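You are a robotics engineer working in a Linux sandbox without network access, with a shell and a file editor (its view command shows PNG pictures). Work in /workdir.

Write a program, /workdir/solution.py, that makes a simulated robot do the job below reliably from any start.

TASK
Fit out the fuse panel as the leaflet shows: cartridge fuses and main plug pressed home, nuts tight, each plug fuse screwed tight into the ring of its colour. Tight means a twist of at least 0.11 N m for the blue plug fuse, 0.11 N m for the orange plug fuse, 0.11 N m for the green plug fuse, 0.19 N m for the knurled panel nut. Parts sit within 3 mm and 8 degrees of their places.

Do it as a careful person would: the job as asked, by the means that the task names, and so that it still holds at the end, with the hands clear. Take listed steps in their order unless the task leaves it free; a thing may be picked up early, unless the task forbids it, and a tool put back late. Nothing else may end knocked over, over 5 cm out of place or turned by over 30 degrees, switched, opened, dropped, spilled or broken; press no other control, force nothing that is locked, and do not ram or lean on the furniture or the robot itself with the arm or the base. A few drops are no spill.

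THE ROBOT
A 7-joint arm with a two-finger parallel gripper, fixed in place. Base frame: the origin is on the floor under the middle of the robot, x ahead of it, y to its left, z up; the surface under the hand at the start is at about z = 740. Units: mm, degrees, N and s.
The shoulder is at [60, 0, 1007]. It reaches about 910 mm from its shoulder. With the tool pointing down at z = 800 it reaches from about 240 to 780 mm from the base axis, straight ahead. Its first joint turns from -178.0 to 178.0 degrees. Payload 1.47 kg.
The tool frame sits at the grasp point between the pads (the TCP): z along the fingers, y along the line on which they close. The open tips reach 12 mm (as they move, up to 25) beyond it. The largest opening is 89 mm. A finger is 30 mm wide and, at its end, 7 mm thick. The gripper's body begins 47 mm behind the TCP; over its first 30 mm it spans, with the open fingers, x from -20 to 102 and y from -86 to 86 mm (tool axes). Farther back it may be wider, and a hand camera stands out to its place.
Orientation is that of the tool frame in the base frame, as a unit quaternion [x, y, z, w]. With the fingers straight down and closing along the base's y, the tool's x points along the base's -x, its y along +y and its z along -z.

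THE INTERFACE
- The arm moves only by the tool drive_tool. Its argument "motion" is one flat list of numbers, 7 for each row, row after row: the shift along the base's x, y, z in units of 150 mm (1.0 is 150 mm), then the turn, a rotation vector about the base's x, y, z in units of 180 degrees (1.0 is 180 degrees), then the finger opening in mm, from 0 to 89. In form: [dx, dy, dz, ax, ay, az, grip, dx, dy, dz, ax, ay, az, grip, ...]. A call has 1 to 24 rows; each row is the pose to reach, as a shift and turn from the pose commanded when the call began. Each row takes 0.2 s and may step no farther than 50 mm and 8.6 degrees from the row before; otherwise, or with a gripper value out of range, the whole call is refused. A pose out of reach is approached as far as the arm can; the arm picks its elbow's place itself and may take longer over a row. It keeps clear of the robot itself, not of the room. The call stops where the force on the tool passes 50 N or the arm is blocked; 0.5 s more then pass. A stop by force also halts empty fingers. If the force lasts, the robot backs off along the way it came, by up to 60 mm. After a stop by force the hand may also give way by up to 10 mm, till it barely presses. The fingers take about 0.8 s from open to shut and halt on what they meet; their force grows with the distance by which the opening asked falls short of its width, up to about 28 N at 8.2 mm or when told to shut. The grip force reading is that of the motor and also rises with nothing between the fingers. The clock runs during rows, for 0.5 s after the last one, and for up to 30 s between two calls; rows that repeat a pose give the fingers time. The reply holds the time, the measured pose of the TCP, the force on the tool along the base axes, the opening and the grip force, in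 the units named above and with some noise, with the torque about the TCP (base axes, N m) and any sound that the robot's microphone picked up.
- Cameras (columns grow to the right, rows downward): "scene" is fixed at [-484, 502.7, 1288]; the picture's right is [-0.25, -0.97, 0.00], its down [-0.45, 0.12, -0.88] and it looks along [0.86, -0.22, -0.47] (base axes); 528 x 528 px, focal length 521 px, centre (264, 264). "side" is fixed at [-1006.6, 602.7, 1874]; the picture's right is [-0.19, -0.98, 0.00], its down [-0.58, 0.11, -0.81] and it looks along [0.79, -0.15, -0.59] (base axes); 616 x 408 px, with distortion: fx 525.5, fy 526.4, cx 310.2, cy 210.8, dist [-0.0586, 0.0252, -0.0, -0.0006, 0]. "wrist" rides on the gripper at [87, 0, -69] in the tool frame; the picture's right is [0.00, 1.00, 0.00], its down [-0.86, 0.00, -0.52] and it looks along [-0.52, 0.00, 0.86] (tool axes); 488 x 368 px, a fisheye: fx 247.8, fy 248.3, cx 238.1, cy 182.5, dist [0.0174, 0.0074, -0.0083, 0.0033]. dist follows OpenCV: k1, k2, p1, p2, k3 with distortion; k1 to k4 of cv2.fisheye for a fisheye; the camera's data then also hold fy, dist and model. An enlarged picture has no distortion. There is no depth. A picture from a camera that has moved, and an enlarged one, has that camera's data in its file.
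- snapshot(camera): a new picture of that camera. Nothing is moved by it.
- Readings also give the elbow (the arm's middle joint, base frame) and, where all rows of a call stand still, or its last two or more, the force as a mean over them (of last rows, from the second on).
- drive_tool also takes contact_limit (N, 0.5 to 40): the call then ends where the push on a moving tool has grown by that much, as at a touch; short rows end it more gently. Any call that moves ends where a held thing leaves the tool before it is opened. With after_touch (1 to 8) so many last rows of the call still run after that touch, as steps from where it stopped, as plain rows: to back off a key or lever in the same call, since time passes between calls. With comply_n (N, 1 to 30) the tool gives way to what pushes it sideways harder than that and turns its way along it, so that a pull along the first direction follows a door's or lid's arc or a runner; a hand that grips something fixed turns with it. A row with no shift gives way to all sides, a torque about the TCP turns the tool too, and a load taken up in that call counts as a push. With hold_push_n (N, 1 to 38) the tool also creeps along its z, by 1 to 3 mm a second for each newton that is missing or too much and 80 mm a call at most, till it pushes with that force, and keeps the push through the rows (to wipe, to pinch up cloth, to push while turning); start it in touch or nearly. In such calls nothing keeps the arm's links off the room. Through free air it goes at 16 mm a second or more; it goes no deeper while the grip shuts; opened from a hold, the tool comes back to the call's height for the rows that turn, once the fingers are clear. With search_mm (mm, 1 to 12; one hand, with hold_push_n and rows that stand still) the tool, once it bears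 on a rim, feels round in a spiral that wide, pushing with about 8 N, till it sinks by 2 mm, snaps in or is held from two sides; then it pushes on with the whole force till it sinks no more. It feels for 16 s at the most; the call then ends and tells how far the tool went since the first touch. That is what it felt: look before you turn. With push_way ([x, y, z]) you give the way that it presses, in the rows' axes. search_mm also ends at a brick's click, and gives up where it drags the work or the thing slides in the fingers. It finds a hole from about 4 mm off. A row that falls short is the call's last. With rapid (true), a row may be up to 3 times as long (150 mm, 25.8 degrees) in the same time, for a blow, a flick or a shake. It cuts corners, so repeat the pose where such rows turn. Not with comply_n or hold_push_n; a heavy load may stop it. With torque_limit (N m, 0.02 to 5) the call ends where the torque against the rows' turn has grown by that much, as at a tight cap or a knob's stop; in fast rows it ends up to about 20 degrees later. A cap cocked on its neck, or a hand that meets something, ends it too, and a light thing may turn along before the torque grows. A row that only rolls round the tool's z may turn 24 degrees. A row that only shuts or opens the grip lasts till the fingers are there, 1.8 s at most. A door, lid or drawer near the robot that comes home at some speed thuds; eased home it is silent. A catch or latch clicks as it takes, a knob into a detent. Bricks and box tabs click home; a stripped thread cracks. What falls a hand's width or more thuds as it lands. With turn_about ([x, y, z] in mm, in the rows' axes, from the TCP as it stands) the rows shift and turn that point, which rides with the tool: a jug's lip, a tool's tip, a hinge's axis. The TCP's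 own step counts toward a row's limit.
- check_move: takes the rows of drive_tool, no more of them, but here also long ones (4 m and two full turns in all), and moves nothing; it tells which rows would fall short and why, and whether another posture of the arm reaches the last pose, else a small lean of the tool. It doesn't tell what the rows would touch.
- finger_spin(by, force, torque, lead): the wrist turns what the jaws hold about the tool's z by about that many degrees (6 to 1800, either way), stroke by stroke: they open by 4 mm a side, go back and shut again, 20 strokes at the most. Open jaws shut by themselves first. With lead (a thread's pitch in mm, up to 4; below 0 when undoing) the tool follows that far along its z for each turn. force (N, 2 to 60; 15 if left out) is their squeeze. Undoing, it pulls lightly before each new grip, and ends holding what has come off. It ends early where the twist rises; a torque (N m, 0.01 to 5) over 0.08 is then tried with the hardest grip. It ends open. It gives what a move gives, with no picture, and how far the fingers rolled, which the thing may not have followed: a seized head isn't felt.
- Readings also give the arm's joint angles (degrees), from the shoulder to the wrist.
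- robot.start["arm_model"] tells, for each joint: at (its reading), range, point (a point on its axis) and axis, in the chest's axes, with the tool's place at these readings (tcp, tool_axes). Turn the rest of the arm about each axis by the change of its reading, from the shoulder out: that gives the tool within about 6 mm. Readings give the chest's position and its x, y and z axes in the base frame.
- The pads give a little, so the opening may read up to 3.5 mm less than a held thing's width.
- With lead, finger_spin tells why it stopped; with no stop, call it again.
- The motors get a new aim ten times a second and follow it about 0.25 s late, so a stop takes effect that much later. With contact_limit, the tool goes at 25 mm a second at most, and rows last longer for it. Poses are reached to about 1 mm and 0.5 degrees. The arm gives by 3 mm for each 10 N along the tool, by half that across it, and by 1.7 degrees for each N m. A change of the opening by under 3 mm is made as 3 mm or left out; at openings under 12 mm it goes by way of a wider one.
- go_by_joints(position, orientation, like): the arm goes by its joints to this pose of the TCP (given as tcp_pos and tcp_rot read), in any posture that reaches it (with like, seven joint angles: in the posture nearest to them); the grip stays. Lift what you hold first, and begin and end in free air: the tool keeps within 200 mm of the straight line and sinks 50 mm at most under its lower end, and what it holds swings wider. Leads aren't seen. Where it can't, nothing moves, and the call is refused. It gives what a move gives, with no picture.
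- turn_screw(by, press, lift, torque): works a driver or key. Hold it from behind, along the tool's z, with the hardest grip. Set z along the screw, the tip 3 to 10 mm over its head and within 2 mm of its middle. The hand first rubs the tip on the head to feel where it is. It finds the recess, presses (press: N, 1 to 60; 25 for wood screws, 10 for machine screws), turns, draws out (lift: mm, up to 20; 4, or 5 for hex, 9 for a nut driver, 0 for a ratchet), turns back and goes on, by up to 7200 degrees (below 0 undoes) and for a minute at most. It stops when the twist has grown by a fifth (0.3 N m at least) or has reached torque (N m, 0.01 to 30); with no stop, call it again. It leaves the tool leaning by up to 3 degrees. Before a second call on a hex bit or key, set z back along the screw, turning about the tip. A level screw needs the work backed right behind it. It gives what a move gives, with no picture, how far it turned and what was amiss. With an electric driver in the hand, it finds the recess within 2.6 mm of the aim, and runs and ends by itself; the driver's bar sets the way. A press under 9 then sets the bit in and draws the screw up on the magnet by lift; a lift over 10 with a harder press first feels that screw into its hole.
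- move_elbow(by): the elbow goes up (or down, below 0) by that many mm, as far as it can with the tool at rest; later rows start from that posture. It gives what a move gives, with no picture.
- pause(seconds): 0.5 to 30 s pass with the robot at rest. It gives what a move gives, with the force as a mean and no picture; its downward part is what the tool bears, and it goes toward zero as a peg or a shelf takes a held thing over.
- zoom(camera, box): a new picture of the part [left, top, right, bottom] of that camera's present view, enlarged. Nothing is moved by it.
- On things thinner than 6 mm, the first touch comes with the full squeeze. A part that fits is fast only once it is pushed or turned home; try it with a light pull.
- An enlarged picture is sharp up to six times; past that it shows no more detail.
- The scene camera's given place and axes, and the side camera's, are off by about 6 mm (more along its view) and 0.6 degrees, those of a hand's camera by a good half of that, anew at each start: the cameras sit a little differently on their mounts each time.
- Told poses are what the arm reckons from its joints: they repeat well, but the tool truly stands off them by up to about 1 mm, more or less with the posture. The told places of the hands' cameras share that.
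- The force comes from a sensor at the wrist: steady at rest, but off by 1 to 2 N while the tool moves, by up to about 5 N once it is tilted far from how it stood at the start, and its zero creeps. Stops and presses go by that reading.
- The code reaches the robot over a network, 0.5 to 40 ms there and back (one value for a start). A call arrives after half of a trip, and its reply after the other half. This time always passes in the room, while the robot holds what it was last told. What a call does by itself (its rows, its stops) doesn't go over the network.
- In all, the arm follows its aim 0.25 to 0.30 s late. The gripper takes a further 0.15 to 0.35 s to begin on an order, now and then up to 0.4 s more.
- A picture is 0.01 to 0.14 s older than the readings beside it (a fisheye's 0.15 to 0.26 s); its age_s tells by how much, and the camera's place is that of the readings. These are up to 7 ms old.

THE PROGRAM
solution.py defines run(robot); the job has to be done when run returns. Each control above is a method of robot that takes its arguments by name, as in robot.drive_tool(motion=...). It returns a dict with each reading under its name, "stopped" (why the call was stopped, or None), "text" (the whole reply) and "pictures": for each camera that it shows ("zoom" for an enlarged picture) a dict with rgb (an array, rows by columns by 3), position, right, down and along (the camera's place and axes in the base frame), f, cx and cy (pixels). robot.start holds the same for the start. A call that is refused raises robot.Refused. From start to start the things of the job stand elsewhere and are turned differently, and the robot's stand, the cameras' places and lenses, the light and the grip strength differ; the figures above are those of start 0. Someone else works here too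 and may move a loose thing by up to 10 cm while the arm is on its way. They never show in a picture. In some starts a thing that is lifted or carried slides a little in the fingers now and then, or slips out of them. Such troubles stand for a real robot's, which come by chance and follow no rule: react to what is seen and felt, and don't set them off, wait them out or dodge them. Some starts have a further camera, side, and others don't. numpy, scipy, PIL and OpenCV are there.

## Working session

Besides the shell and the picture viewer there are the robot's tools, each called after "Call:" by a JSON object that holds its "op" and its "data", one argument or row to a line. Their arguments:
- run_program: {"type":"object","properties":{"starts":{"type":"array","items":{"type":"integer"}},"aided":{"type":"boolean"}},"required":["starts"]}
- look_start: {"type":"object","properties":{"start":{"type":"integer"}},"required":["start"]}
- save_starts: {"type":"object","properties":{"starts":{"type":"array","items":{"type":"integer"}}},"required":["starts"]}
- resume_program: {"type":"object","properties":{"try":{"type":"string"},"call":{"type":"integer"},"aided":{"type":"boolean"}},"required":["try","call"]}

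Start 0 reads:
t: 0.0
tcp_pos: [410.1, 260.5, 1086.5]
tcp_rot: [0.0, 1.0, 0.0, 0.0]
contact_force: [0.0, 0.0, 0.0]
moment: [0.0, 0.0, 0.0]
width: 88.8
grasp_force: 0.2
joint angles: [36.5, -8.2, 0.1, 106.2, 0.0, 82.0, -143.3]
elbow: [68.1, 6.1, 1303.9]
chest position: [0.0, -0.0, 1006.9]
chest axes: [[1.0, 0.0, 0.0], [0.0, 1.0, 0.0], [0.0, 0.0, 1.0]]
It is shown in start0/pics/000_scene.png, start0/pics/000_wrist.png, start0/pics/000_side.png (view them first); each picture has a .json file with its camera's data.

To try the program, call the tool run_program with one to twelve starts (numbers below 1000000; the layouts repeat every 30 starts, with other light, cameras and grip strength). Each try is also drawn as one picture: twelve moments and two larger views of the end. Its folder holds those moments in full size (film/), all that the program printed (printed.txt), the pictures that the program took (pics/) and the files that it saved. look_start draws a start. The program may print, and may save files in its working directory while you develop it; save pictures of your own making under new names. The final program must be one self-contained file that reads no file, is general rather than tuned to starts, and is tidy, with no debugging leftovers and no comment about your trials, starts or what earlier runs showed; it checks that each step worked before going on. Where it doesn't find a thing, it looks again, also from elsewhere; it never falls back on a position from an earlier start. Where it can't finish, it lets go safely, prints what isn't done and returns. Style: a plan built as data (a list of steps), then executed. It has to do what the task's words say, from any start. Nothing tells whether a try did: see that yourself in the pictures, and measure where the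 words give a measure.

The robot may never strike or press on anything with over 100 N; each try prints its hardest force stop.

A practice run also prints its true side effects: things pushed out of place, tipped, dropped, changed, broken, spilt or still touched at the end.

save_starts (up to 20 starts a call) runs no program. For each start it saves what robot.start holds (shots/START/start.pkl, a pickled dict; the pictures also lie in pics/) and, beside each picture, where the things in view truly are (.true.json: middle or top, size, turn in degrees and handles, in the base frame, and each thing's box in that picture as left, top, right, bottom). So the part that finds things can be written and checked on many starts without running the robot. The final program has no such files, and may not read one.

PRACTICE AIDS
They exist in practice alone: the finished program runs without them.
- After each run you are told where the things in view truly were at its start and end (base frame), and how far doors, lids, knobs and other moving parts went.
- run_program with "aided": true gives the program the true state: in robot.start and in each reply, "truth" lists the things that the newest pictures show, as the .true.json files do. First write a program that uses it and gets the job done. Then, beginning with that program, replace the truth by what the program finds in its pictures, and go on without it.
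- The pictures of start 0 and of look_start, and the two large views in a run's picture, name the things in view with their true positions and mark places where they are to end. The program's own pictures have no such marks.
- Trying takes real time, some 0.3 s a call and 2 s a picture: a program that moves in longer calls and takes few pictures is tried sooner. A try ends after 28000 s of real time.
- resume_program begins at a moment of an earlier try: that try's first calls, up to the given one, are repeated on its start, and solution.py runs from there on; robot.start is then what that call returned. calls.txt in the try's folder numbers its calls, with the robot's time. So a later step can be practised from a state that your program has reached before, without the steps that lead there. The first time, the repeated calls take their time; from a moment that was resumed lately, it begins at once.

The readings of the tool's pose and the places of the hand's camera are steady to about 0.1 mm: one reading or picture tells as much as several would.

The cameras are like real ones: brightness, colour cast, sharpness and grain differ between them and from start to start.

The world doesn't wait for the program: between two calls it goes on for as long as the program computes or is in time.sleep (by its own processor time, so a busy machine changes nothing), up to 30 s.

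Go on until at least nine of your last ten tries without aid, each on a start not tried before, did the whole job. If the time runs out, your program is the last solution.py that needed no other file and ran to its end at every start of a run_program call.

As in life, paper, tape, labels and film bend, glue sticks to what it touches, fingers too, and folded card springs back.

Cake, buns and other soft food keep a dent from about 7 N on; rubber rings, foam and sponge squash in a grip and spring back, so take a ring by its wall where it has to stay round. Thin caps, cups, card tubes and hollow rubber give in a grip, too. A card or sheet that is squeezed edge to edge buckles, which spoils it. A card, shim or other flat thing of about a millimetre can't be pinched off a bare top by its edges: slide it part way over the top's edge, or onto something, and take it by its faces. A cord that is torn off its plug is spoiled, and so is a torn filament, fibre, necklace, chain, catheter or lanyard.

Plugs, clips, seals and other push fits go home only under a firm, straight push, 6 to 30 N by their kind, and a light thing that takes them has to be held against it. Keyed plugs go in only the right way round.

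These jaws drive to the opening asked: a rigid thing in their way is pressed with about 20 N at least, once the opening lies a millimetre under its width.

```bash
cd /workdir; ls -laR . | head -50; cat start0/pics/*.json; nproc; free -g; python3 -c "import cv2, scipy, numpy; print(cv2.__version__, scipy.__version__, numpy.__version__)"
```

```text
.:
total 16
drwxr-xr-x  4 agent agent 4096 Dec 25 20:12 .
drwxr-xr-x 22 root  root  4096 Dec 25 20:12 ..
drwxr-xr-x  2 agent agent 4096 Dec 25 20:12 pics
drwxr-xr-x  3 agent agent 4096 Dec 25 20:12 start0

./pics:
total 8
drwxr-xr-x 2 agent agent 4096 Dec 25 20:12 .
drwxr-xr-x 4 agent agent 4096 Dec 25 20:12 ..

./start0:
total 12
drwxr-xr-x 3 agent agent 4096 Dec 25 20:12 .
drwxr-xr-x 4 agent agent 4096 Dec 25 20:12 ..
drwxr-xr-x 2 agent agent 4096 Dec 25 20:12 pics

./start0/pics:
total 1112
drwxr-xr-x 2 agent agent   4096 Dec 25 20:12 .
drwxr-xr-x 3 agent agent   4096 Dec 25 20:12 ..
-rw-r--r-- 1 agent agent    197 Jan  1  1970 000_scene.json
-rw-r--r-- 1 agent agent 455854 Jan  1  1970 000_scene.png
-rw-r--r-- 1 agent agent    274 Jan  1  1970 000_side.json
-rw-r--r-- 1 agent agent 387180 Jan  1  1970 000_side.png
-rw-r--r-- 1 agent agent    268 Jan  1  1970 000_wrist.json
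-rw-r--r-- 1 agent agent 267263 Jan  1  1970 000_wrist.png
{"position": [-484.0, 502.7, 1288.0], "right": [-0.2513, -0.9679, 0.0], "down": [-0.4518, 0.1173, -0.8844], "along": [0.856, -0.2223, -0.4668], "f": 520.9, "cx": 264.0, "cy": 264.0, "age_s": 0.097}{"position": [-1006.6, 602.7, 1874.0], "right": [-0.188, -0.9822, 0.0], "down": [-0.581, 0.1112, -0.8063], "along": [0.7919, -0.1515, -0.5915], "f": 525.5, "cx": 310.2, "cy": 210.8, "fy": 526.4, "dist": [-0.0586, 0.0252, -0.0, -0.0006, 0], "model": "radial", "age_s": 0.105}{"position": [323.0, 260.6, 1156.2], "right": [0.0016, 1.0, 0.0004], "down": [0.8554, -0.0016, 0.518], "along": [0.518, -0.0004, -0.8554], "f": 247.8, "cx": 238.1, "cy": 182.5, "fy": 248.3, "dist": [0.0174, 0.0074, -0.0083, 0.0033], "model": "fisheye", "age_s": 0.183}2
               total        used        free      shared  buff/cache   available
Mem:               3           0           3           0           0           3
Swap:              0           0           0
4.12.0 1.16.1 2.3.5
```

View /workdir/start0/pics/000_scene.png

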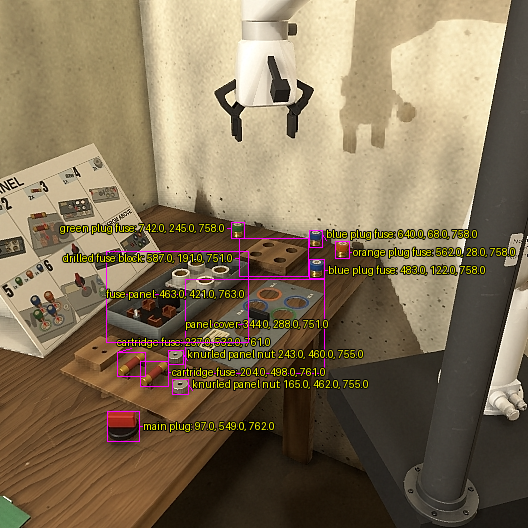

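View /workdir/start0/pics/000_wrist.png

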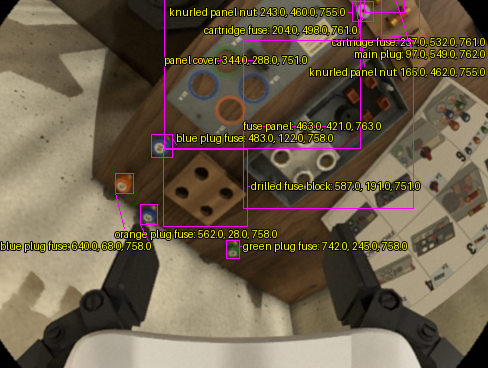

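View /workdir/start0/pics/000_side.png

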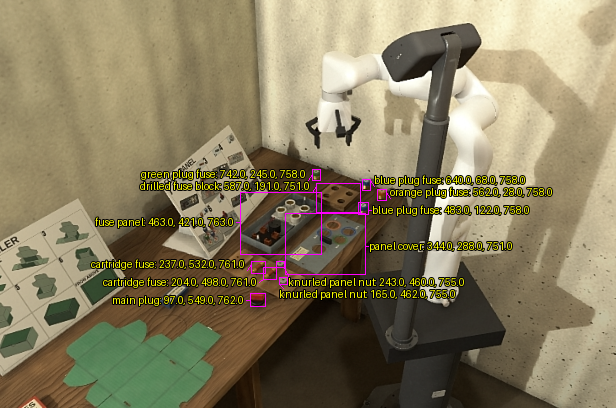

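Call:
{"op": "save_starts", "data": {
  "starts": [0,1,2,3,4,5,6,7,8,9,10,11,12,13,14,15,16,17,18,19]
}}

```text
shots/0: start.pkl, pics/000_scene.true.json, pics/000_wrist.true.json, pics/000_side.true.json
shots/1: start.pkl, pics/000_scene.true.json, pics/000_wrist.true.json, pics/000_side.true.json
shots/2: start.pkl, pics/000_scene.true.json, pics/000_wrist.true.json, pics/000_side.true.json
shots/3: start.pkl, pics/000_scene.true.json, pics/000_wrist.true.json, pics/000_side.true.json
shots/4: start.pkl, pics/000_scene.true.json, pics/000_wrist.true.json, pics/000_side.true.json
shots/5: start.pkl, pics/000_scene.true.json, pics/000_wrist.true.json, pics/000_side.true.json
shots/6: start.pkl, pics/000_scene.true.json, pics/000_wrist.true.json, pics/000_side.true.json
shots/7: start.pkl, pics/000_scene.true.json, pics/000_wrist.true.json, pics/000_side.true.json
shots/8: start.pkl, pics/000_scene.true.json, pics/000_wrist.true.json, pics/000_side.true.json
shots/9: start.pkl, pics/000_scene.true.json, pics/000_wrist.true.json, pics/000_side.true.json
shots/10: start.pkl, pics/000_scene.true.json, pics/000_wrist.true.json, pics/000_side.true.json
shots/11: start.pkl, pics/000_scene.true.json, pics/000_wrist.true.json, pics/000_side.true.json
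shots/12: start.pkl, pics/000_scene.true.json, pics/000_wrist.true.json, pics/000_side.true.json
shots/13: start.pkl, pics/000_scene.true.json, pics/000_wrist.true.json, pics/000_side.true.json
shots/14: start.pkl, pics/000_scene.true.json, pics/000_wrist.true.json, pics/000_side.true.json
shots/15: start.pkl, pics/000_scene.true.json, pics/000_wrist.true.json, pics/000_side.true.json
shots/16: start.pkl, pics/000_scene.true.json, pics/000_wrist.true.json, pics/000_side.true.json
shots/17: start.pkl, pics/000_scene.true.json, pics/000_wrist.true.json, pics/000_side.true.json
shots/18: start.pkl, pics/000_scene.true.json, pics/000_wrist.true.json, pics/000_side.true.json
shots/19: start.pkl, pics/000_scene.true.json, pics/000_wrist.true.json, pics/000_side.true.json
```

```bash
cd /workdir; cat > solution.py <<'EOF'
import pickle
from PIL import Image
def run(robot):
    s = robot.start
    print({k: v for k, v in s.items() if k not in ('pictures',)})
    print(dir(robot))
    r = robot.zoom(camera='scene', box=[0, 140, 170, 360])
    print(r['text'])
    print({k: v for k, v in r['pictures']['zoom'].items() if k != 'rgb'}, r['pictures']['zoom']['rgb'].shape)
    r = robot.zoom(camera='scene', box=[50, 210, 360, 450])
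    r = robot.zoom(camera='scene', box=[100, 240, 250, 350])
    r = robot.zoom(camera='wrist', box=[320, 80, 488, 330])
    r = robot.zoom(camera='wrist', box=[235, 40, 420, 220])
    print({k: v for k, v in r['pictures']['zoom'].items() if k != 'rgb'}, r['pictures']['zoom']['rgb'].shape)
    r = robot.zoom(camera='wrist', box=[150, 0, 335, 180])
EOF
```

```text
(no output)
```

Call:
{"op": "run_program", "data": {
  "starts": [0],
  "aided": true
}}

```text
start 0: the program ran to its end; ended at 0 s after 6 calls; force stops 0; side effects: none; picture: runs/002_start0/film.png
truly, at the start (base frame, mm): panel cover middle [344.0, 288.0, 751.0], turned -46.0 degrees; cartridge fuse middle [204.0, 498.0, 761.0], turned -45.0 degrees; cartridge fuse middle [237.0, 532.0, 761.0], turned -45.0 degrees; knurled panel nut middle [243.0, 460.0, 755.0], turned -2.0 degrees; knurled panel nut middle [165.0, 462.0, 755.0], turned -64.0 degrees; blue plug fuse middle [483.0, 122.0, 758.0], turned -39.0 degrees; orange plug fuse middle [562.0, 28.0, 758.0], turned -65.0 degrees; green plug fuse middle [742.0, 245.0, 758.0], turned 136.0 degrees; blue plug fuse middle [640.0, 68.0, 758.0], turned 43.0 degrees; main plug middle [97.0, 549.0, 762.0], turned 165.0 degrees; fuse panel middle [463.0, 421.0, 763.0], turned -45.0 degrees; drilled fuse block middle [587.0, 191.0, 751.0], turned -45.0 degrees
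truly, at the end (base frame, mm): panel cover middle [344.0, 288.0, 751.0], turned -46.0 degrees; cartridge fuse middle [204.0, 498.0, 761.0], turned -45.0 degrees; cartridge fuse middle [237.0, 532.0, 761.0], turned -45.0 degrees; knurled panel nut middle [243.0, 460.0, 755.0], turned -2.0 degrees; knurled panel nut middle [165.0, 462.0, 755.0], turned -64.0 degrees; blue plug fuse middle [483.0, 122.0, 758.0], turned -39.0 degrees; orange plug fuse middle [562.0, 28.0, 758.0], turned -65.0 degrees; green plug fuse middle [742.0, 245.0, 758.0], turned 136.0 degrees; blue plug fuse middle [640.0, 68.0, 758.0], turned 43.0 degrees; main plug middle [97.0, 549.0, 762.0], turned 165.0 degrees; fuse panel middle [463.0, 421.0, 763.0], turned -45.0 degrees; drilled fuse block middle [587.0, 191.0, 751.0], turned -45.0 degrees
0, 36.0], 'yaw': -65.0, 'tilt': 0, 'foot_top_z': [740.0, 776.0]}, {'name': 'green plug fuse', 'centre': [742.0, 245.0, 758.0], 'size': [33.0, 33.0, 36.0], 'yaw': 136.0, 'tilt': 0, 'foot_top_z': [740.0, 776.0]}, {'name': 'blue plug fuse', 'centre': [640.0, 68.0, 758.0], 'size': [33.0, 33.0, 36.0], 'yaw': 43.0, 'tilt': 0, 'foot_top_z': [740.0, 776.0]}, {'name': 'main plug', 'centre': [97.0, 549.0, 762.0], 'size': [43.0, 43.0, 44.0], 'yaw': 165.0, 'tilt': 0, 'foot_top_z': [740.0, 784.0]}, {'name': 'fuse panel', 'centre': [463.0, 421.0, 763.0], 'size': [304.0, 132.0, 46.0], 'yaw': -45.0, 'tilt': 0, 'foot_top_z': [740.0, 785.0]}, {'name': 'drilled fuse block', 'centre': [587.0, 191.0, 751.0], 'size': [116.0, 124.0, 22.0], 'yaw': -45.0, 'tilt': 0, 'foot_top_z': [740.0, 762.0]}], 'arm_model': {'at': [36.54, -8.18, 0.11, 106.2, 0.02, 81.97, -143.33], 'range': [[-175.0, 175.0], [-116.0, 118.0], [-175.0, 175.0], [-3.0, 181.0], [-175.0, 175.0], [-95.0, 178.0], [-175.0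, 175.0]], 'point': [[60.0, 0.0, 0.0], [60.0, 0.0, 0.0], [26.5, -24.8, 290.0], [68.2, 6.2, 297.5], [349.0, 215.1, 326.4], [349.0, 215.1, 326.4], [410.0, 260.4, 229.4]], 'axis': [[0.0, 0.0, 1.0], [-0.5953, 0.8035, 0.0], [-0.1143, -0.0847, 0.9898], [-0.5968, 0.8024, -0.0003], [0.7945, 0.5909, -0.1396], [-0.5968, 0.8024, 0.0001], [0.0, 0.0001, -1.0]], 'slides': [False, False, False, False, False, False, False], 'tcp': [410.0, 260.5, 79.6], 'tool_axes': [[-1.0, 0.0006, 0.0], [0.0006, 1.0, 0.0001], [0.0, 0.0001, -1.0]]}}
['Refused', '__class__', '__delattr__', '__dict__', '__dir__', '__doc__', '__eq__', '__firstlineno__', '__format__', '__ge__', '__getattr__', '__getattribute__', '__getstate__', '__gt__', '__hash__', '__init__', '__init_subclass__', '__le__', '__lt__', '__module__', '__ne__', '__new__', '__reduce__', '__reduce_ex__', '__repr__', '__setattr__', '__sizeof__', '__static_attributes__', '__str__', '__subclasshook__', '__weakref__', '_answer', '_n', 'start']
2.40 times; it has an f, cx and cy of its own
{'position': array([-484. ,  502.7, 1288. ]), 'right': array([-0.2513, -0.9679,  0.    ]), 'down': array([-0.4518,  0.1173, -0.8844]), 'along': array([ 0.856 , -0.2223, -0.4668]), 'f': 1250.2, 'cx': 633.6, 'cy': 297.6, 'age_s': 0.103} (528, 528, 3)
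{'position': array([ 323. ,  260.6, 1156.3]), 'right': array([1.6e-03, 1.0e+00, 2.0e-04]), 'down': array([ 0.8553, -0.0014,  0.5183]), 'along': array([ 5.183e-01, -6.000e-04, -8.553e-01]), 'f': 468.6, 'cx': 6.3, 'cy': 388.7, 'age_s': 0.173} (488, 488, 3)
```

```bash
cd /workdir; ls -R runs | head -60; cat runs/002_start0/calls.txt; cat runs/002_start0/printed.txt | head -c 5000; cat shots/0/pics/000_scene.true.json
```

```text
runs:
002_start0

runs/002_start0:
calls.txt
film
film.png
pics
printed.txt
solution.py

runs/002_start0/film:
00_0s.png
01_0s.png
02_0s.png
03_0s.png
04_0s.png
05_0s.png
06_0s.png
07_0s.png
08_0s.png
09_0s.png
10_0s.png
11_0s.png

runs/002_start0/pics:
000_scene.json
000_scene.png
000_side.json
000_side.png
000_wrist.json
000_wrist.png
001_zoom.json
001_zoom.png
002_zoom.json
002_zoom.png
003_zoom.json
003_zoom.png
004_zoom.json
004_zoom.png
005_zoom.json
005_zoom.png
006_zoom.json
006_zoom.png
1 0.0 s zoom
2 0.1 s zoom
3 0.1 s zoom
4 0.1 s zoom
5 0.1 s zoom
6 0.1 s zoom
{'stopped': None, 'text': 't: 0.0\ntcp_pos: [410.1, 260.5, 1086.5]\ntcp_rot: [0.0, 1.0, 0.0, 0.0]\ncontact_force: [0.0, 0.0, 0.0]\nmoment: [0.0, 0.0, 0.0]\nwidth: 88.8\ngrasp_force: 0.2\njoint angles: [36.5, -8.2, 0.1, 106.2, 0.0, 82.0, -143.3]\nelbow: [68.1, 6.1, 1303.9]\nchest position: [0.0, -0.0, 1006.9]\nchest axes: [[1.0, 0.0, 0.0], [0.0, 1.0, 0.0], [0.0, 0.0, 1.0]]', 't': 0.0, 'tcp_pos': [410.1, 260.5, 1086.5], 'tcp_rot': [0.0, 1.0, 0.0, 0.0], 'contact_force': [0.0, 0.0, 0.0], 'moment': [0.0, 0.0, 0.0], 'width': 88.8, 'grasp_force': 0.2, 'joint angles': [36.5, -8.2, 0.1, 106.2, 0.0, 82.0, -143.3], 'elbow': [68.1, 6.1, 1303.9], 'chest position': [0.0, -0.0, 1006.9], 'chest axes': [[1.0, 0.0, 0.0], [0.0, 1.0, 0.0], [0.0, 0.0, 1.0]], 'truth': [{'name': 'panel cover', 'centre':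 [344.0, 288.0, 751.0], 'size': [304.0, 132.0, 23.0], 'yaw': -46.0, 'tilt': 0, 'foot_top_z': [740.0, 763.0]}, {'name': 'cartridge fuse', 'centre': [204.0, 498.0, 761.0], 'size': [51.0, 14.0, 14.0], 'yaw': -45.0, 'tilt': 8, 'foot_top_z': [753.0, 769.0]}, {'name': 'cartridge fuse', 'centre': [237.0, 532.0, 761.0], 'size': [51.0, 14.0, 14.0], 'yaw': -45.0, 'tilt': 8, 'foot_top_z': [753.0, 769.0]}, {'name': 'knurled panel nut', 'centre': [243.0, 460.0, 755.0], 'size': [24.0, 24.0, 15.0], 'yaw': -2.0, 'tilt': 0, 'foot_top_z': [748.0, 763.0]}, {'name': 'knurled panel nut', 'centre': [165.0, 462.0, 755.0], 'size': [24.0, 24.0, 15.0], 'yaw': -64.0, 'tilt': 0, 'foot_top_z': [748.0, 763.0]}, {'name': 'blue plug fuse', 'centre': [483.0, 122.0, 758.0], 'size': [33.0, 33.0, 36.0], 'yaw': -39.0, 'tilt': 0, 'foot_top_z': [740.0, 776.0]}, {'name': 'orange plug fuse', 'centre': [562.0, 28.0, 758.0], 'size': [33.0, 33.0, 36.0], 'yaw': -65.0, 'tilt': 0, 'foot_top_z': [740.0, 776.0]}, {'name': 'green plug fuse', 'centre': [742.0, 245.0, 758.0], 'size': [33.0, 33.0, 36.0], 'yaw': 136.0, 'tilt': 0, 'foot_top_z': [740.0, 776.0]}, {'name': 'blue plug fuse', 'centre': [640.0, 68.0, 758.0], 'size': [33.0, 33.0, 36.0], 'yaw': 43.0, 'tilt': 0, 'foot_top_z': [740.0, 776.0]}, {'name': 'main plug', 'centre': [97.0, 549.0, 762.0], 'size': [43.0, 43.0, 44.0], 'yaw': 165.0, 'tilt': 0, 'foot_top_z': [740.0, 784.0]}, {'name': 'fuse panel', 'centre': [463.0, 421.0, 763.0], 'size': [304.0, 132.0, 46.0], 'yaw': -45.0, 'tilt': 0, 'foot_top_z': [740.0, 785.0]}, {'name': 'drilled fuse block', 'centre': [587.0, 191.0, 751.0], 'size': [116.0, 124.0, 22.0], 'yaw': -45.0, 'tilt': 0, 'foot_top_z': [740.0, 762.0]}], 'arm_model': {'at': [36.54, -8.18, 0.11, 106.2, 0.02, 81.97, -143.33], 'range': [[-175.0, 175.0], [-116.0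, 118.0], [-175.0, 175.0], [-3.0, 181.0], [-175.0, 175.0], [-95.0, 178.0], [-175.0, 175.0]], 'point': [[60.0, 0.0, 0.0], [60.0, 0.0, 0.0], [26.5, -24.8, 290.0], [68.2, 6.2, 297.5], [349.0, 215.1, 326.4], [349.0, 215.1, 326.4], [410.0, 260.4, 229.4]], 'axis': [[0.0, 0.0, 1.0], [-0.5953, 0.8035, 0.0], [-0.1143, -0.0847, 0.9898], [-0.5968, 0.8024, -0.0003], [0.7945, 0.5909, -0.1396], [-0.5968, 0.8024, 0.0001], [0.0, 0.0001, -1.0]], 'slides': [False, False, False, False, False, False, False], 'tcp': [410.0, 260.5, 79.6], 'tool_axes': [[-1.0, 0.0006, 0.0], [0.0006, 1.0, 0.0001], [0.0, 0.0001, -1.0]]}}
['Refused', '__class__', '__delattr__', '__dict__', '__dir__', '__doc__', '__eq__', '__firstlineno__', '__format__', '__ge__', '__getattr__', '__getattribute__', '__getstate__', '__gt__', '__hash__', '__init__', '__init_subclass__', '__le__', '__lt__', '__module__', '__ne__', '__new__', '__reduce__', '__reduce_ex__', '__repr__', '__setattr__', '__sizeof__', '__static_attributes__', '__str__', '__subclasshook__', '__weakref__', '_answer', '_n', 'start']
2.40 times; it has an f, cx and cy of its own
{'position': array([-484. ,  502.7, 1288. ]), 'right': array([-0.2513, -0.9679,  0.    ]), 'down': array([-0.4518,  0.1173, -0.8844]), 'along': array([ 0.856 , -0.2223, -0.4668]), 'f': 1250.2, 'cx': 633.6, 'cy': 297.6, 'age_s': 0.103} (528, 528, 3)
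{'position': array([ 323. ,  260.6, 1156.3]), 'right': array([1.6e-03, 1.0e+00, 2.0e-04]), 'down': array([ 0.8553, -0.0014,  0.5183]), 'along': array([ 5.183e-01, -6.000e-04, -8.553e-01]), 'f': 468.6, 'cx': 6.3, 'cy': 388.7, 'age_s': 0.173} (488, 488, 3)
{"time_s": 0.0, "things": [{"name": "panel cover", "centre": [344.0, 288.0, 751.0], "size": [304.0, 132.0, 23.0], "yaw": -46.0, "tilt": 0, "foot_top_z": [740.0, 763.0], "box": [185, 279, 324, 373]}, {"name": "cartridge fuse", "centre": [204.0, 498.0, 761.0], "size": [51.0, 14.0, 14.0], "yaw": -45.0, "tilt": 8, "foot_top_z": [753.0, 769.0], "box": [140, 361, 168, 386]}, {"name": "cartridge fuse", "centre": [237.0, 532.0, 761.0], "size": [51.0, 14.0, 14.0], "yaw": -45.0, "tilt": 8, "foot_top_z": [753.0, 769.0], "box": [117, 352, 145, 376]}, {"name": "knurled panel nut", "centre": [243.0, 460.0, 755.0], "size": [24.0, 24.0, 15.0], "yaw": -2.0, "tilt": 0, "foot_top_z": [748.0, 763.0], "box": [168, 350, 183, 364]}, {"name": "knurled panel nut", "centre": [165.0, 462.0, 755.0], "size": [24.0, 24.0, 15.0], "yaw": -64.0, "tilt": 0, "foot_top_z": [748.0, 763.0], "box": [172, 379, 188, 394]}, {"name": "blue plug fuse", "centre": [483.0, 122.0, 758.0], "size": [33.0, 33.0, 36.0], "yaw": -39.0, "tilt": 0, "foot_top_z": [740.0, 776.0], "box": [309, 259, 324, 278]}, {"name": "orange plug fuse", "centre": [562.0, 28.0, 758.0], "size": [33.0, 33.0, 36.0], "yaw": -65.0, "tilt": 0, "foot_top_z": [740.0, 776.0], "box": [335, 241, 349, 258]}, {"name": "green plug fuse", "centre": [742.0, 245.0, 758.0], "size": [33.0, 33.0, 36.0], "yaw": 136.0, "tilt": 0, "foot_top_z": [740.0, 776.0], "box": [231, 222, 244, 238]}, {"name": "blue plug fuse", "centre": [640.0, 68.0, 758.0], "size": [33.0, 33.0, 36.0], "yaw": 43.0, "tilt": 0, "foot_top_z": [740.0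, 776.0], "box": [309, 230, 322, 247]}, {"name": "main plug", "centre": [97.0, 549.0, 762.0], "size": [43.0, 43.0, 44.0], "yaw": 165.0, "tilt": 0, "foot_top_z": [740.0, 784.0], "box": [107, 411, 139, 441]}, {"name": "fuse panel", "centre": [463.0, 421.0, 763.0], "size": [304.0, 132.0, 46.0], "yaw": -45.0, "tilt": 0, "foot_top_z": [740.0, 785.0], "box": [106, 251, 248, 342]}, {"name": "drilled fuse block", "centre": [587.0, 191.0, 751.0], "size": [116.0, 124.0, 22.0], "yaw": -45.0, "tilt": 0, "foot_top_z": [740.0, 762.0], "box": [239, 238, 308, 276]}]}
```

View /workdir/runs/002_start0/film.png

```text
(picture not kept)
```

View /workdir/runs/002_start0/pics/001_zoom.png

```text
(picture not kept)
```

View /workdir/runs/002_start0/pics/002_zoom.png

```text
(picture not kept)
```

View /workdir/runs/002_start0/pics/004_zoom.png

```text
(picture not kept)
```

View /workdir/runs/002_start0/pics/005_zoom.png

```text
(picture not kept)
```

```bash
cd /workdir; cat > mont.py <<'EOF'
import pickle, numpy as np, cv2, json
S=[pickle.load(open(f'shots/{i}/start.pkl','rb')) for i in range(20)]
for cam in ['scene','wrist']:
    for h in range(2):
        ims=[]
        for i in range(h*10,h*10+10):
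            im=S[i]['pictures'][cam]['rgb'][:,:,::-1].copy()
            im=cv2.resize(im,(480,int(480*im.shape[0]/im.shape[1])))
            cv2.putText(im,str(i),(5,25),0,0.9,(0,255,255),2)
            ims.append(im)
        ims+= [np.zeros_like(ims[0])]*2
        cv2.imwrite(f'pics/m_{cam}_{h}.png',np.vstack([np.hstack(ims[r*4:r*4+4]) for r in range(3)]))
for i,s in enumerate(S):
    print(i,s['tcp_pos'],s['tcp_rot'],s['chest position'],s['joint angles'],list(s['pictures']),s['pictures']['wrist']['rgb'].shape,s['pictures']['scene']['rgb'].shape, s['pictures']['scene']['position'])
    T={}
    for cam in s['pictures']:
        for t in json.load(open(f'shots/{i}/pics/000_{cam}.true.json'))['things']:
            T[(t['name'],tuple(t['centre']))]=t
    print('   ','; '.join(f"{t['name'].replace(' plug fuse','').replace('knurled panel ','').replace('cartridge fuse','cart')} {[int(c) for c in t['centre']]} {t['yaw']:.0f}" for t in T.values()))
EOF
python3 mont.py
```

```text
0 [410.1, 260.5, 1086.5] [0.0, 1.0, 0.0, 0.0] [0.0, -0.0, 1006.9] [36.5, -8.2, 0.1, 106.2, 0.0, 82.0, -143.3] ['scene', 'wrist', 'side'] (368, 488, 3) (528, 528, 3) [-484.   502.7 1288. ]
    panel cover [344, 288, 751] -46; cart [204, 498, 761] -45; cart [237, 532, 761] -45; nut [243, 460, 755] -2; nut [165, 462, 755] -64; blue [483, 122, 758] -39; orange [562, 28, 758] -65; green [742, 245, 758] 136; blue [640, 68, 758] 43; main plug [97, 549, 762] 165; fuse panel [463, 421, 763] -45; drilled fuse block [587, 191, 751] -45
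1 [464.3, -264.4, 987.7] [0.0, 1.0, -0.001, 0.001] [0.0, 0.0, 1007.2] [-25.7, 1.7, -7.6, 111.5, 0.3, 66.6, 146.6] ['scene', 'wrist', 'side'] (368, 488, 3) (528, 528, 3) [  -7.8  603.3 1259.6]
    panel cover [493, 34, 751] -87; cart [563, 277, 761] -93; cart [610, 275, 761] -93; nut [836, 224, 747] 72; nut [558, 398, 747] -56; blue [577, -333, 758] 58; orange [660, -345, 758] 3; green [737, -201, 758] 107; blue [480, -262, 758] -34; main plug [766, 329, 762] 35; drilled fuse block [600, -230, 751] -90; fuse panel [675, 20, 763] -90
2 [462.7, 7.2, 1054.8] [0.001, 1.0, 0.001, 0.001] [0.1, -0.1, 1006.9] [87.8, -47.0, -59.9, 114.9, -39.3, 92.5, -143.9] ['scene', 'wrist', 'side'] (368, 488, 3) (528, 528, 3) [-436.9  526.2 1194.5]
    panel cover [378, 267, 751] -38; cart [248, 489, 761] -45; cart [282, 523, 761] -45; nut [189, 362, 747] 38; nut [169, 566, 747] -173; blue [701, 87, 758] -140; orange [751, 128, 758] -14; green [567, 78, 758] -114; blue [712, 227, 758] -20; main plug [485, 610, 762] -119; drilled fuse block [622, 156, 751] -45
3 [195.2, 365.7, 1088.6] [0.001, 1.0, 0.0, 0.0] [0.3, 0.0, 1007.0] [67.6, -17.0, 1.7, 114.4, 0.5, 82.7, -110.7] ['scene', 'wrist', 'side'] (368, 488, 3) (528, 528, 3) [-341.3  704.  1136.6]
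    panel cover [379, 184, 751] -45; cart [242, 435, 761] -45; cart [276, 469, 761] -45; nut [339, 618, 747] 3; nut [193, 285, 747] -112; blue [663, -14, 758] 12; orange [748, 137, 758] 97; green [594, -37, 758] 38; blue [700, 181, 758] -36; main plug [240, 543, 762] 164; fuse parts board [263, 456, 752] -45
4 [532.7, -36.8, 1008.3] [0.0, 1.0, 0.0, 0.0] [0.1, -0.1, 1007.0] [-108.6, -51.3, 75.2, 106.8, 49.0, 90.6, 139.1] ['scene', 'wrist', 'side'] (368, 488, 3) (528, 528, 3) [-339.8  705.  1278.8]
    panel cover [368, 256, 751] -45; cart [242, 467, 761] -41; cart [273, 503, 761] -41; nut [70, 532, 747] -42; nut [198, 621, 747] -99; blue [499, 90, 758] -87; orange [727, 106, 758] 19; green [562, 43, 758] -175; blue [752, 213, 758] 71; main plug [332, 671, 762] -139; drilled fuse block [622, 156, 751] -45
5 [-12.8, 446.7, 1090.1] [0.0, 1.0, 0.0, 0.0] [-0.0, -0.0, 1007.0] [98.9, -5.0, 0.4, 102.3, 0.0, 82.7, -80.7] ['scene', 'wrist', 'side'] (368, 488, 3) (528, 528, 3) [-611.2  311.9 1101.6]
    panel cover [342, 372, 751] -40; cart [234, 614, 761] -42; cart [266, 650, 761] -42; nut [141, 679, 747] -81; nut [60, 688, 747] -129; blue [666, 365, 758] -21; orange [562, 83, 758] -42; green [725, 326, 758] 178; blue [526, 151, 758] -50; main plug [207, 526, 770] -56
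6 [508.8, -9.0, 1017.1] [0.0, 1.0, 0.0, -0.001] [0.0, -0.1, 1007.0] [90.2, -36.4, -73.0, 112.5, -35.0, 81.6, -153.1] ['scene', 'wrist', 'side'] (368, 488, 3) (528, 528, 3) [ 168.2  928.3 1229.7]
    panel cover [419, 154, 751] 129; cart [284, 383, 761] -45; cart [317, 416, 761] -45; nut [229, 453, 747] 155; nut [436, 553, 747] 28; blue [632, -97, 758] -2; orange [763, -5, 758] -81; green [705, 163, 758] 40; blue [529, -47, 758] 145; main plug [464, 508, 758] 71; drilled fuse block [658, 49, 751] -45; fuse panel [534, 279, 763] -45
7 [354.0, 103.8, 1092.9] [0.0, 1.0, 0.0, 0.0] [-0.1, 0.0, 1007.2] [65.7, -39.7, -30.7, 124.6, -19.1, 90.9, -139.2] ['scene', 'wrist', 'side'] (368, 488, 3) (528, 528, 3) [-244.4  313.5 1190.3]
    panel cover [498, 222, 751] -42; cart [354, 453, 761] -45; cart [388, 487, 761] -45; nut [506, 552, 747] -5; nut [447, 453, 751] -167; blue [713, -10, 758] -146; orange [823, 243, 758] -20; green [786, 33, 755] 33; blue [613, 26, 758] -131; main plug [291, 349, 762] -61
8 [292.2, 254.0, 1005.3] [-0.001, 1.0, 0.0, 0.0] [0.1, -0.1, 1007.1] [49.2, -25.9, -1.4, 135.4, -0.7, 70.4, -131.9] ['scene', 'wrist', 'side'] (368, 488, 3) (528, 528, 3) [-140.4  952.5 1191.9]
    panel cover [374, 258, 751] -42; cart [238, 518, 761] -38; cart [268, 556, 761] -38; nut [170, 389, 747] -148; nut [283, 661, 755] 71; blue [599, 21, 758] -104; orange [752, 129, 758] 51; green [692, 65, 758] -172; blue [725, 204, 758] -79; main plug [113, 421, 762] 120; fuse panel [499, 385, 763] -45; fuse parts board [256, 541, 752] -38; drilled fuse block [622, 156, 751] -45
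9 [215.9, 423.6, 1034.9] [0.001, 1.0, -0.001, 0.0] [0.0, -0.2, 1006.9] [67.5, -5.3, 2.2, 111.6, 0.2, 73.8, -110.2] ['scene', 'wrist', 'side'] (368, 488, 3) (528, 528, 3) [-772.4  820.6 1262.4]
    panel cover [257, 317, 751] -44; cart [142, 524, 761] -45; cart [176, 558, 761] -45; nut [61, 450, 747] 54; nut [98, 594, 747] 84; blue [625, 166, 758] -130; orange [659, 381, 758] -132; green [501, 53, 758] 133; blue [401, 142, 758] 40; main plug [190, 715, 758] -93; fuse parts board [163, 544, 752] -45; fuse panel [392, 421, 763] -45; fuse panel leaflet [475, 667, 873] -38
10 [275.7, 331.9, 1006.5] [0.001, 1.0, 0.0, 0.001] [-0.1, -0.0, 1007.2] [56.8, -15.5, 0.2, 126.5, 0.0, 69.0, -122.9] ['scene', 'wrist', 'side'] (368, 488, 3) (528, 528, 3) [-669.9  795.7 1427.8]
    panel cover [319, 237, 751] -45; cart [213, 453, 761] -45; cart [247, 487, 761] -45; nut [355, 501, 749] 82; nut [162, 592, 747] -160; blue [524, 14, 758] 165; orange [644, 20, 758] 157; green [753, 243, 758] -34; blue [719, 94, 758] -22; main plug [338, 657, 762] -105; fuse parts board [233, 474, 752] -45; fuse panel [463, 350, 763] -45; fuse panel leaflet [641, 498, 873] -55
11 [427.7, 84.5, 1021.1] [0.002, 1.0, 0.002, 0.001] [-0.0, -0.1, 1006.9] [86.8, -42.9, -55.6, 125.4, -34.3, 83.5, -135.6] ['scene', 'wrist', 'side'] (368, 488, 3) (528, 528, 3) [-370.6  863.3 1075.5]
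    panel cover [404, 388, 751] -43; cart [284, 595, 761] -45; cart [317, 629, 761] -45; nut [208, 667, 747] 22; nut [205, 490, 747] -34; blue [615, 254, 766] 80; orange [514, 196, 758] 12; green [857, 320, 758] -160; blue [587, 181, 758] 95; main plug [452, 699, 762] 178; drilled fuse block [659, 260, 751] -39
12 [29.6, 372.0, 1073.5] [0.0, 1.0, 0.0, 0.0] [0.1, 0.1, 1007.1] [94.4, -20.5, 0.2, 119.9, 0.1, 80.6, -85.4] ['scene', 'wrist', 'side'] (368, 488, 3) (528, 528, 3) [-536.8  484.4 1133.5]
    panel cover [268, 293, 751] -45; cart [105, 512, 761] -34; cart [131, 552, 761] -34; nut [280, 583, 747] -40; nut [35, 488, 755] -117; blue [558, 77, 758] 57; orange [448, 88, 758] -117; green [589, 271, 758] -28; blue [715, 222, 758] 29; main plug [226, 681, 762] -151; fuse parts board [121, 536, 752] -34
13 [453.2, 281.7, 1001.2] [0.0, 1.0, -0.001, 0.0] [0.0, -0.1, 1006.9] [31.0, 1.5, 4.7, 109.5, -0.2, 69.0, -144.3] ['scene', 'wrist', 'side'] (368, 488, 3) (528, 528, 3) [-417.2  780.6 1233.3]
    panel cover [362, 287, 751] -46; cart [235, 532, 761] -48; cart [271, 564, 761] -48; nut [58, 499, 747] 180; nut [71, 596, 747] -27; blue [510, 87, 758] -153; orange [562, 56, 758] -159; green [667, 273, 758] 107; blue [761, 231, 758] -56; main plug [173, 641, 762] 88; fuse panel [463, 421, 763] -45; drilled fuse block [587, 191, 751] -45; fuse panel leaflet [687, 515, 873] -48; fuse parts board [257, 551, 752] -48
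14 [433.3, 311.7, 1012.7] [-0.001, 1.0, 0.0, 0.0] [-0.0, -0.0, 1007.1] [37.0, 1.8, 3.0, 107.3, -0.1, 71.0, -140.1] ['scene', 'wrist', 'side'] (368, 488, 3) (528, 528, 3) [-464.4  609.5 1267.8]
    panel cover [274, 289, 751] -51; cart [142, 524, 761] -45; cart [176, 558, 761] -45; nut [304, 609, 747] -158; nut [120, 652, 747] 90; blue [397, 97, 758] 169; orange [549, 61, 758] 163; green [580, 306, 758] -69; blue [665, 382, 758] -36; main plug [74, 425, 762] -71; fuse panel [392, 421, 763] -45; drilled fuse block [516, 191, 751] -45; fuse panel leaflet [474, 639, 873] -47; fuse parts board [163, 544, 752] -45
15 [33.5, 431.1, 1090.5] [0.0, 1.0, 0.0, 0.0] [-0.1, -0.1, 1006.9] [93.2, -8.9, 0.3, 106.3, 0.1, 82.7, -86.5] ['scene', 'wrist', 'side'] (368, 488, 3) (528, 528, 3) [-456.5  450.8 1266.8]
    panel cover [336, 380, 751] -48; cart [187, 574, 761] -43; cart [219, 610, 761] -43; nut [78, 674, 747] 101; nut [221, 682, 755] -117; blue [522, 177, 758] 127; orange [462, 226, 758] -1; green [638, 358, 758] 115; blue [558, 73, 758] 43; main plug [100, 551, 770] -19; fuse parts board [207, 596, 752] -43
16 [391.6, 12.1, 1084.2] [0.0, 1.0, 0.0, 0.0] [-0.1, -0.0, 1007.0] [56.1, -39.0, -37.1, 123.2, -22.3, 89.7, -154.2] ['scene', 'wrist', 'side'] (368, 488, 3) (528, 528, 3) [-283.6  630.  1251.7]
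    panel cover [418, 224, 751] -43; cart [271, 425, 761] -44; cart [304, 460, 761] -44; nut [259, 488, 755] -60; nut [205, 430, 755] -10; blue [617, 3, 758] 40; orange [681, 205, 759] 52; green [739, 100, 759] 126; blue [745, 300, 758] -28; main plug [248, 574, 762] -152; drilled fuse block [658, 120, 751] -45
17 [456.8, -73.7, 1016.0] [-0.001, 1.0, -0.001, 0.0] [-0.2, 0.1, 1006.9] [-96.0, -47.5, 62.8, 120.5, 41.0, 86.9, 134.0] ['scene', 'wrist', 'side'] (368, 488, 3) (528, 528, 3) [-527.9 1083.1 1276.5]
    panel cover [430, 226, 751] -40; cart [284, 453, 761] -45; cart [317, 487, 761] -45; nut [149, 466, 747] 55; nut [187, 513, 747] -157; blue [726, 35, 758] 134; orange [608, -54, 758] -55; green [852, 193, 758] 73; blue [581, 37, 758] 112; main plug [242, 324, 762] 101; drilled fuse block [658, 120, 751] -45
18 [186.8, 401.3, 1024.5] [-0.001, 1.0, 0.0, 0.001] [0.0, 0.1, 1007.1] [72.4, -11.1, 0.1, 119.3, -0.1, 71.8, -107.6] ['scene', 'wrist', 'side'] (368, 488, 3) (528, 528, 3) [-257.6  990.4 1193. ]
    panel cover [412, 377, 751] -40; cart [284, 595, 761] -45; cart [317, 629, 761] -45; nut [265, 716, 747] -29; nut [147, 671, 747] 139; blue [573, 116, 758] 41; orange [612, 159, 758] 168; green [661, 107, 758] -140; blue [566, 206, 758] -100; main plug [184, 624, 762] 179; fuse parts board [304, 615, 752] -45
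19 [143.6, 417.0, 1013.6] [0.0, 1.0, 0.001, 0.0] [0.1, -0.1, 1007.1] [78.0, -10.0, 0.6, 120.0, 0.1, 70.0, -101.5] ['scene', 'wrist', 'side'] (368, 488, 3) (528, 528, 3) [-499.3  774.9 1114.1]
    panel cover [364, 372, 751] -43; cart [228, 596, 761] -44; cart [261, 630, 761] -44; nut [134, 486, 747] 55; nut [162, 704, 747] -59; blue [670, 403, 758] -130; orange [532, 117, 758] 126; green [677, 272, 758] -24; blue [490, 170, 758] -61; main plug [106, 666, 762] 119; fuse parts board [248, 617, 752] -44; fuse panel [463, 491, 763] -45
```

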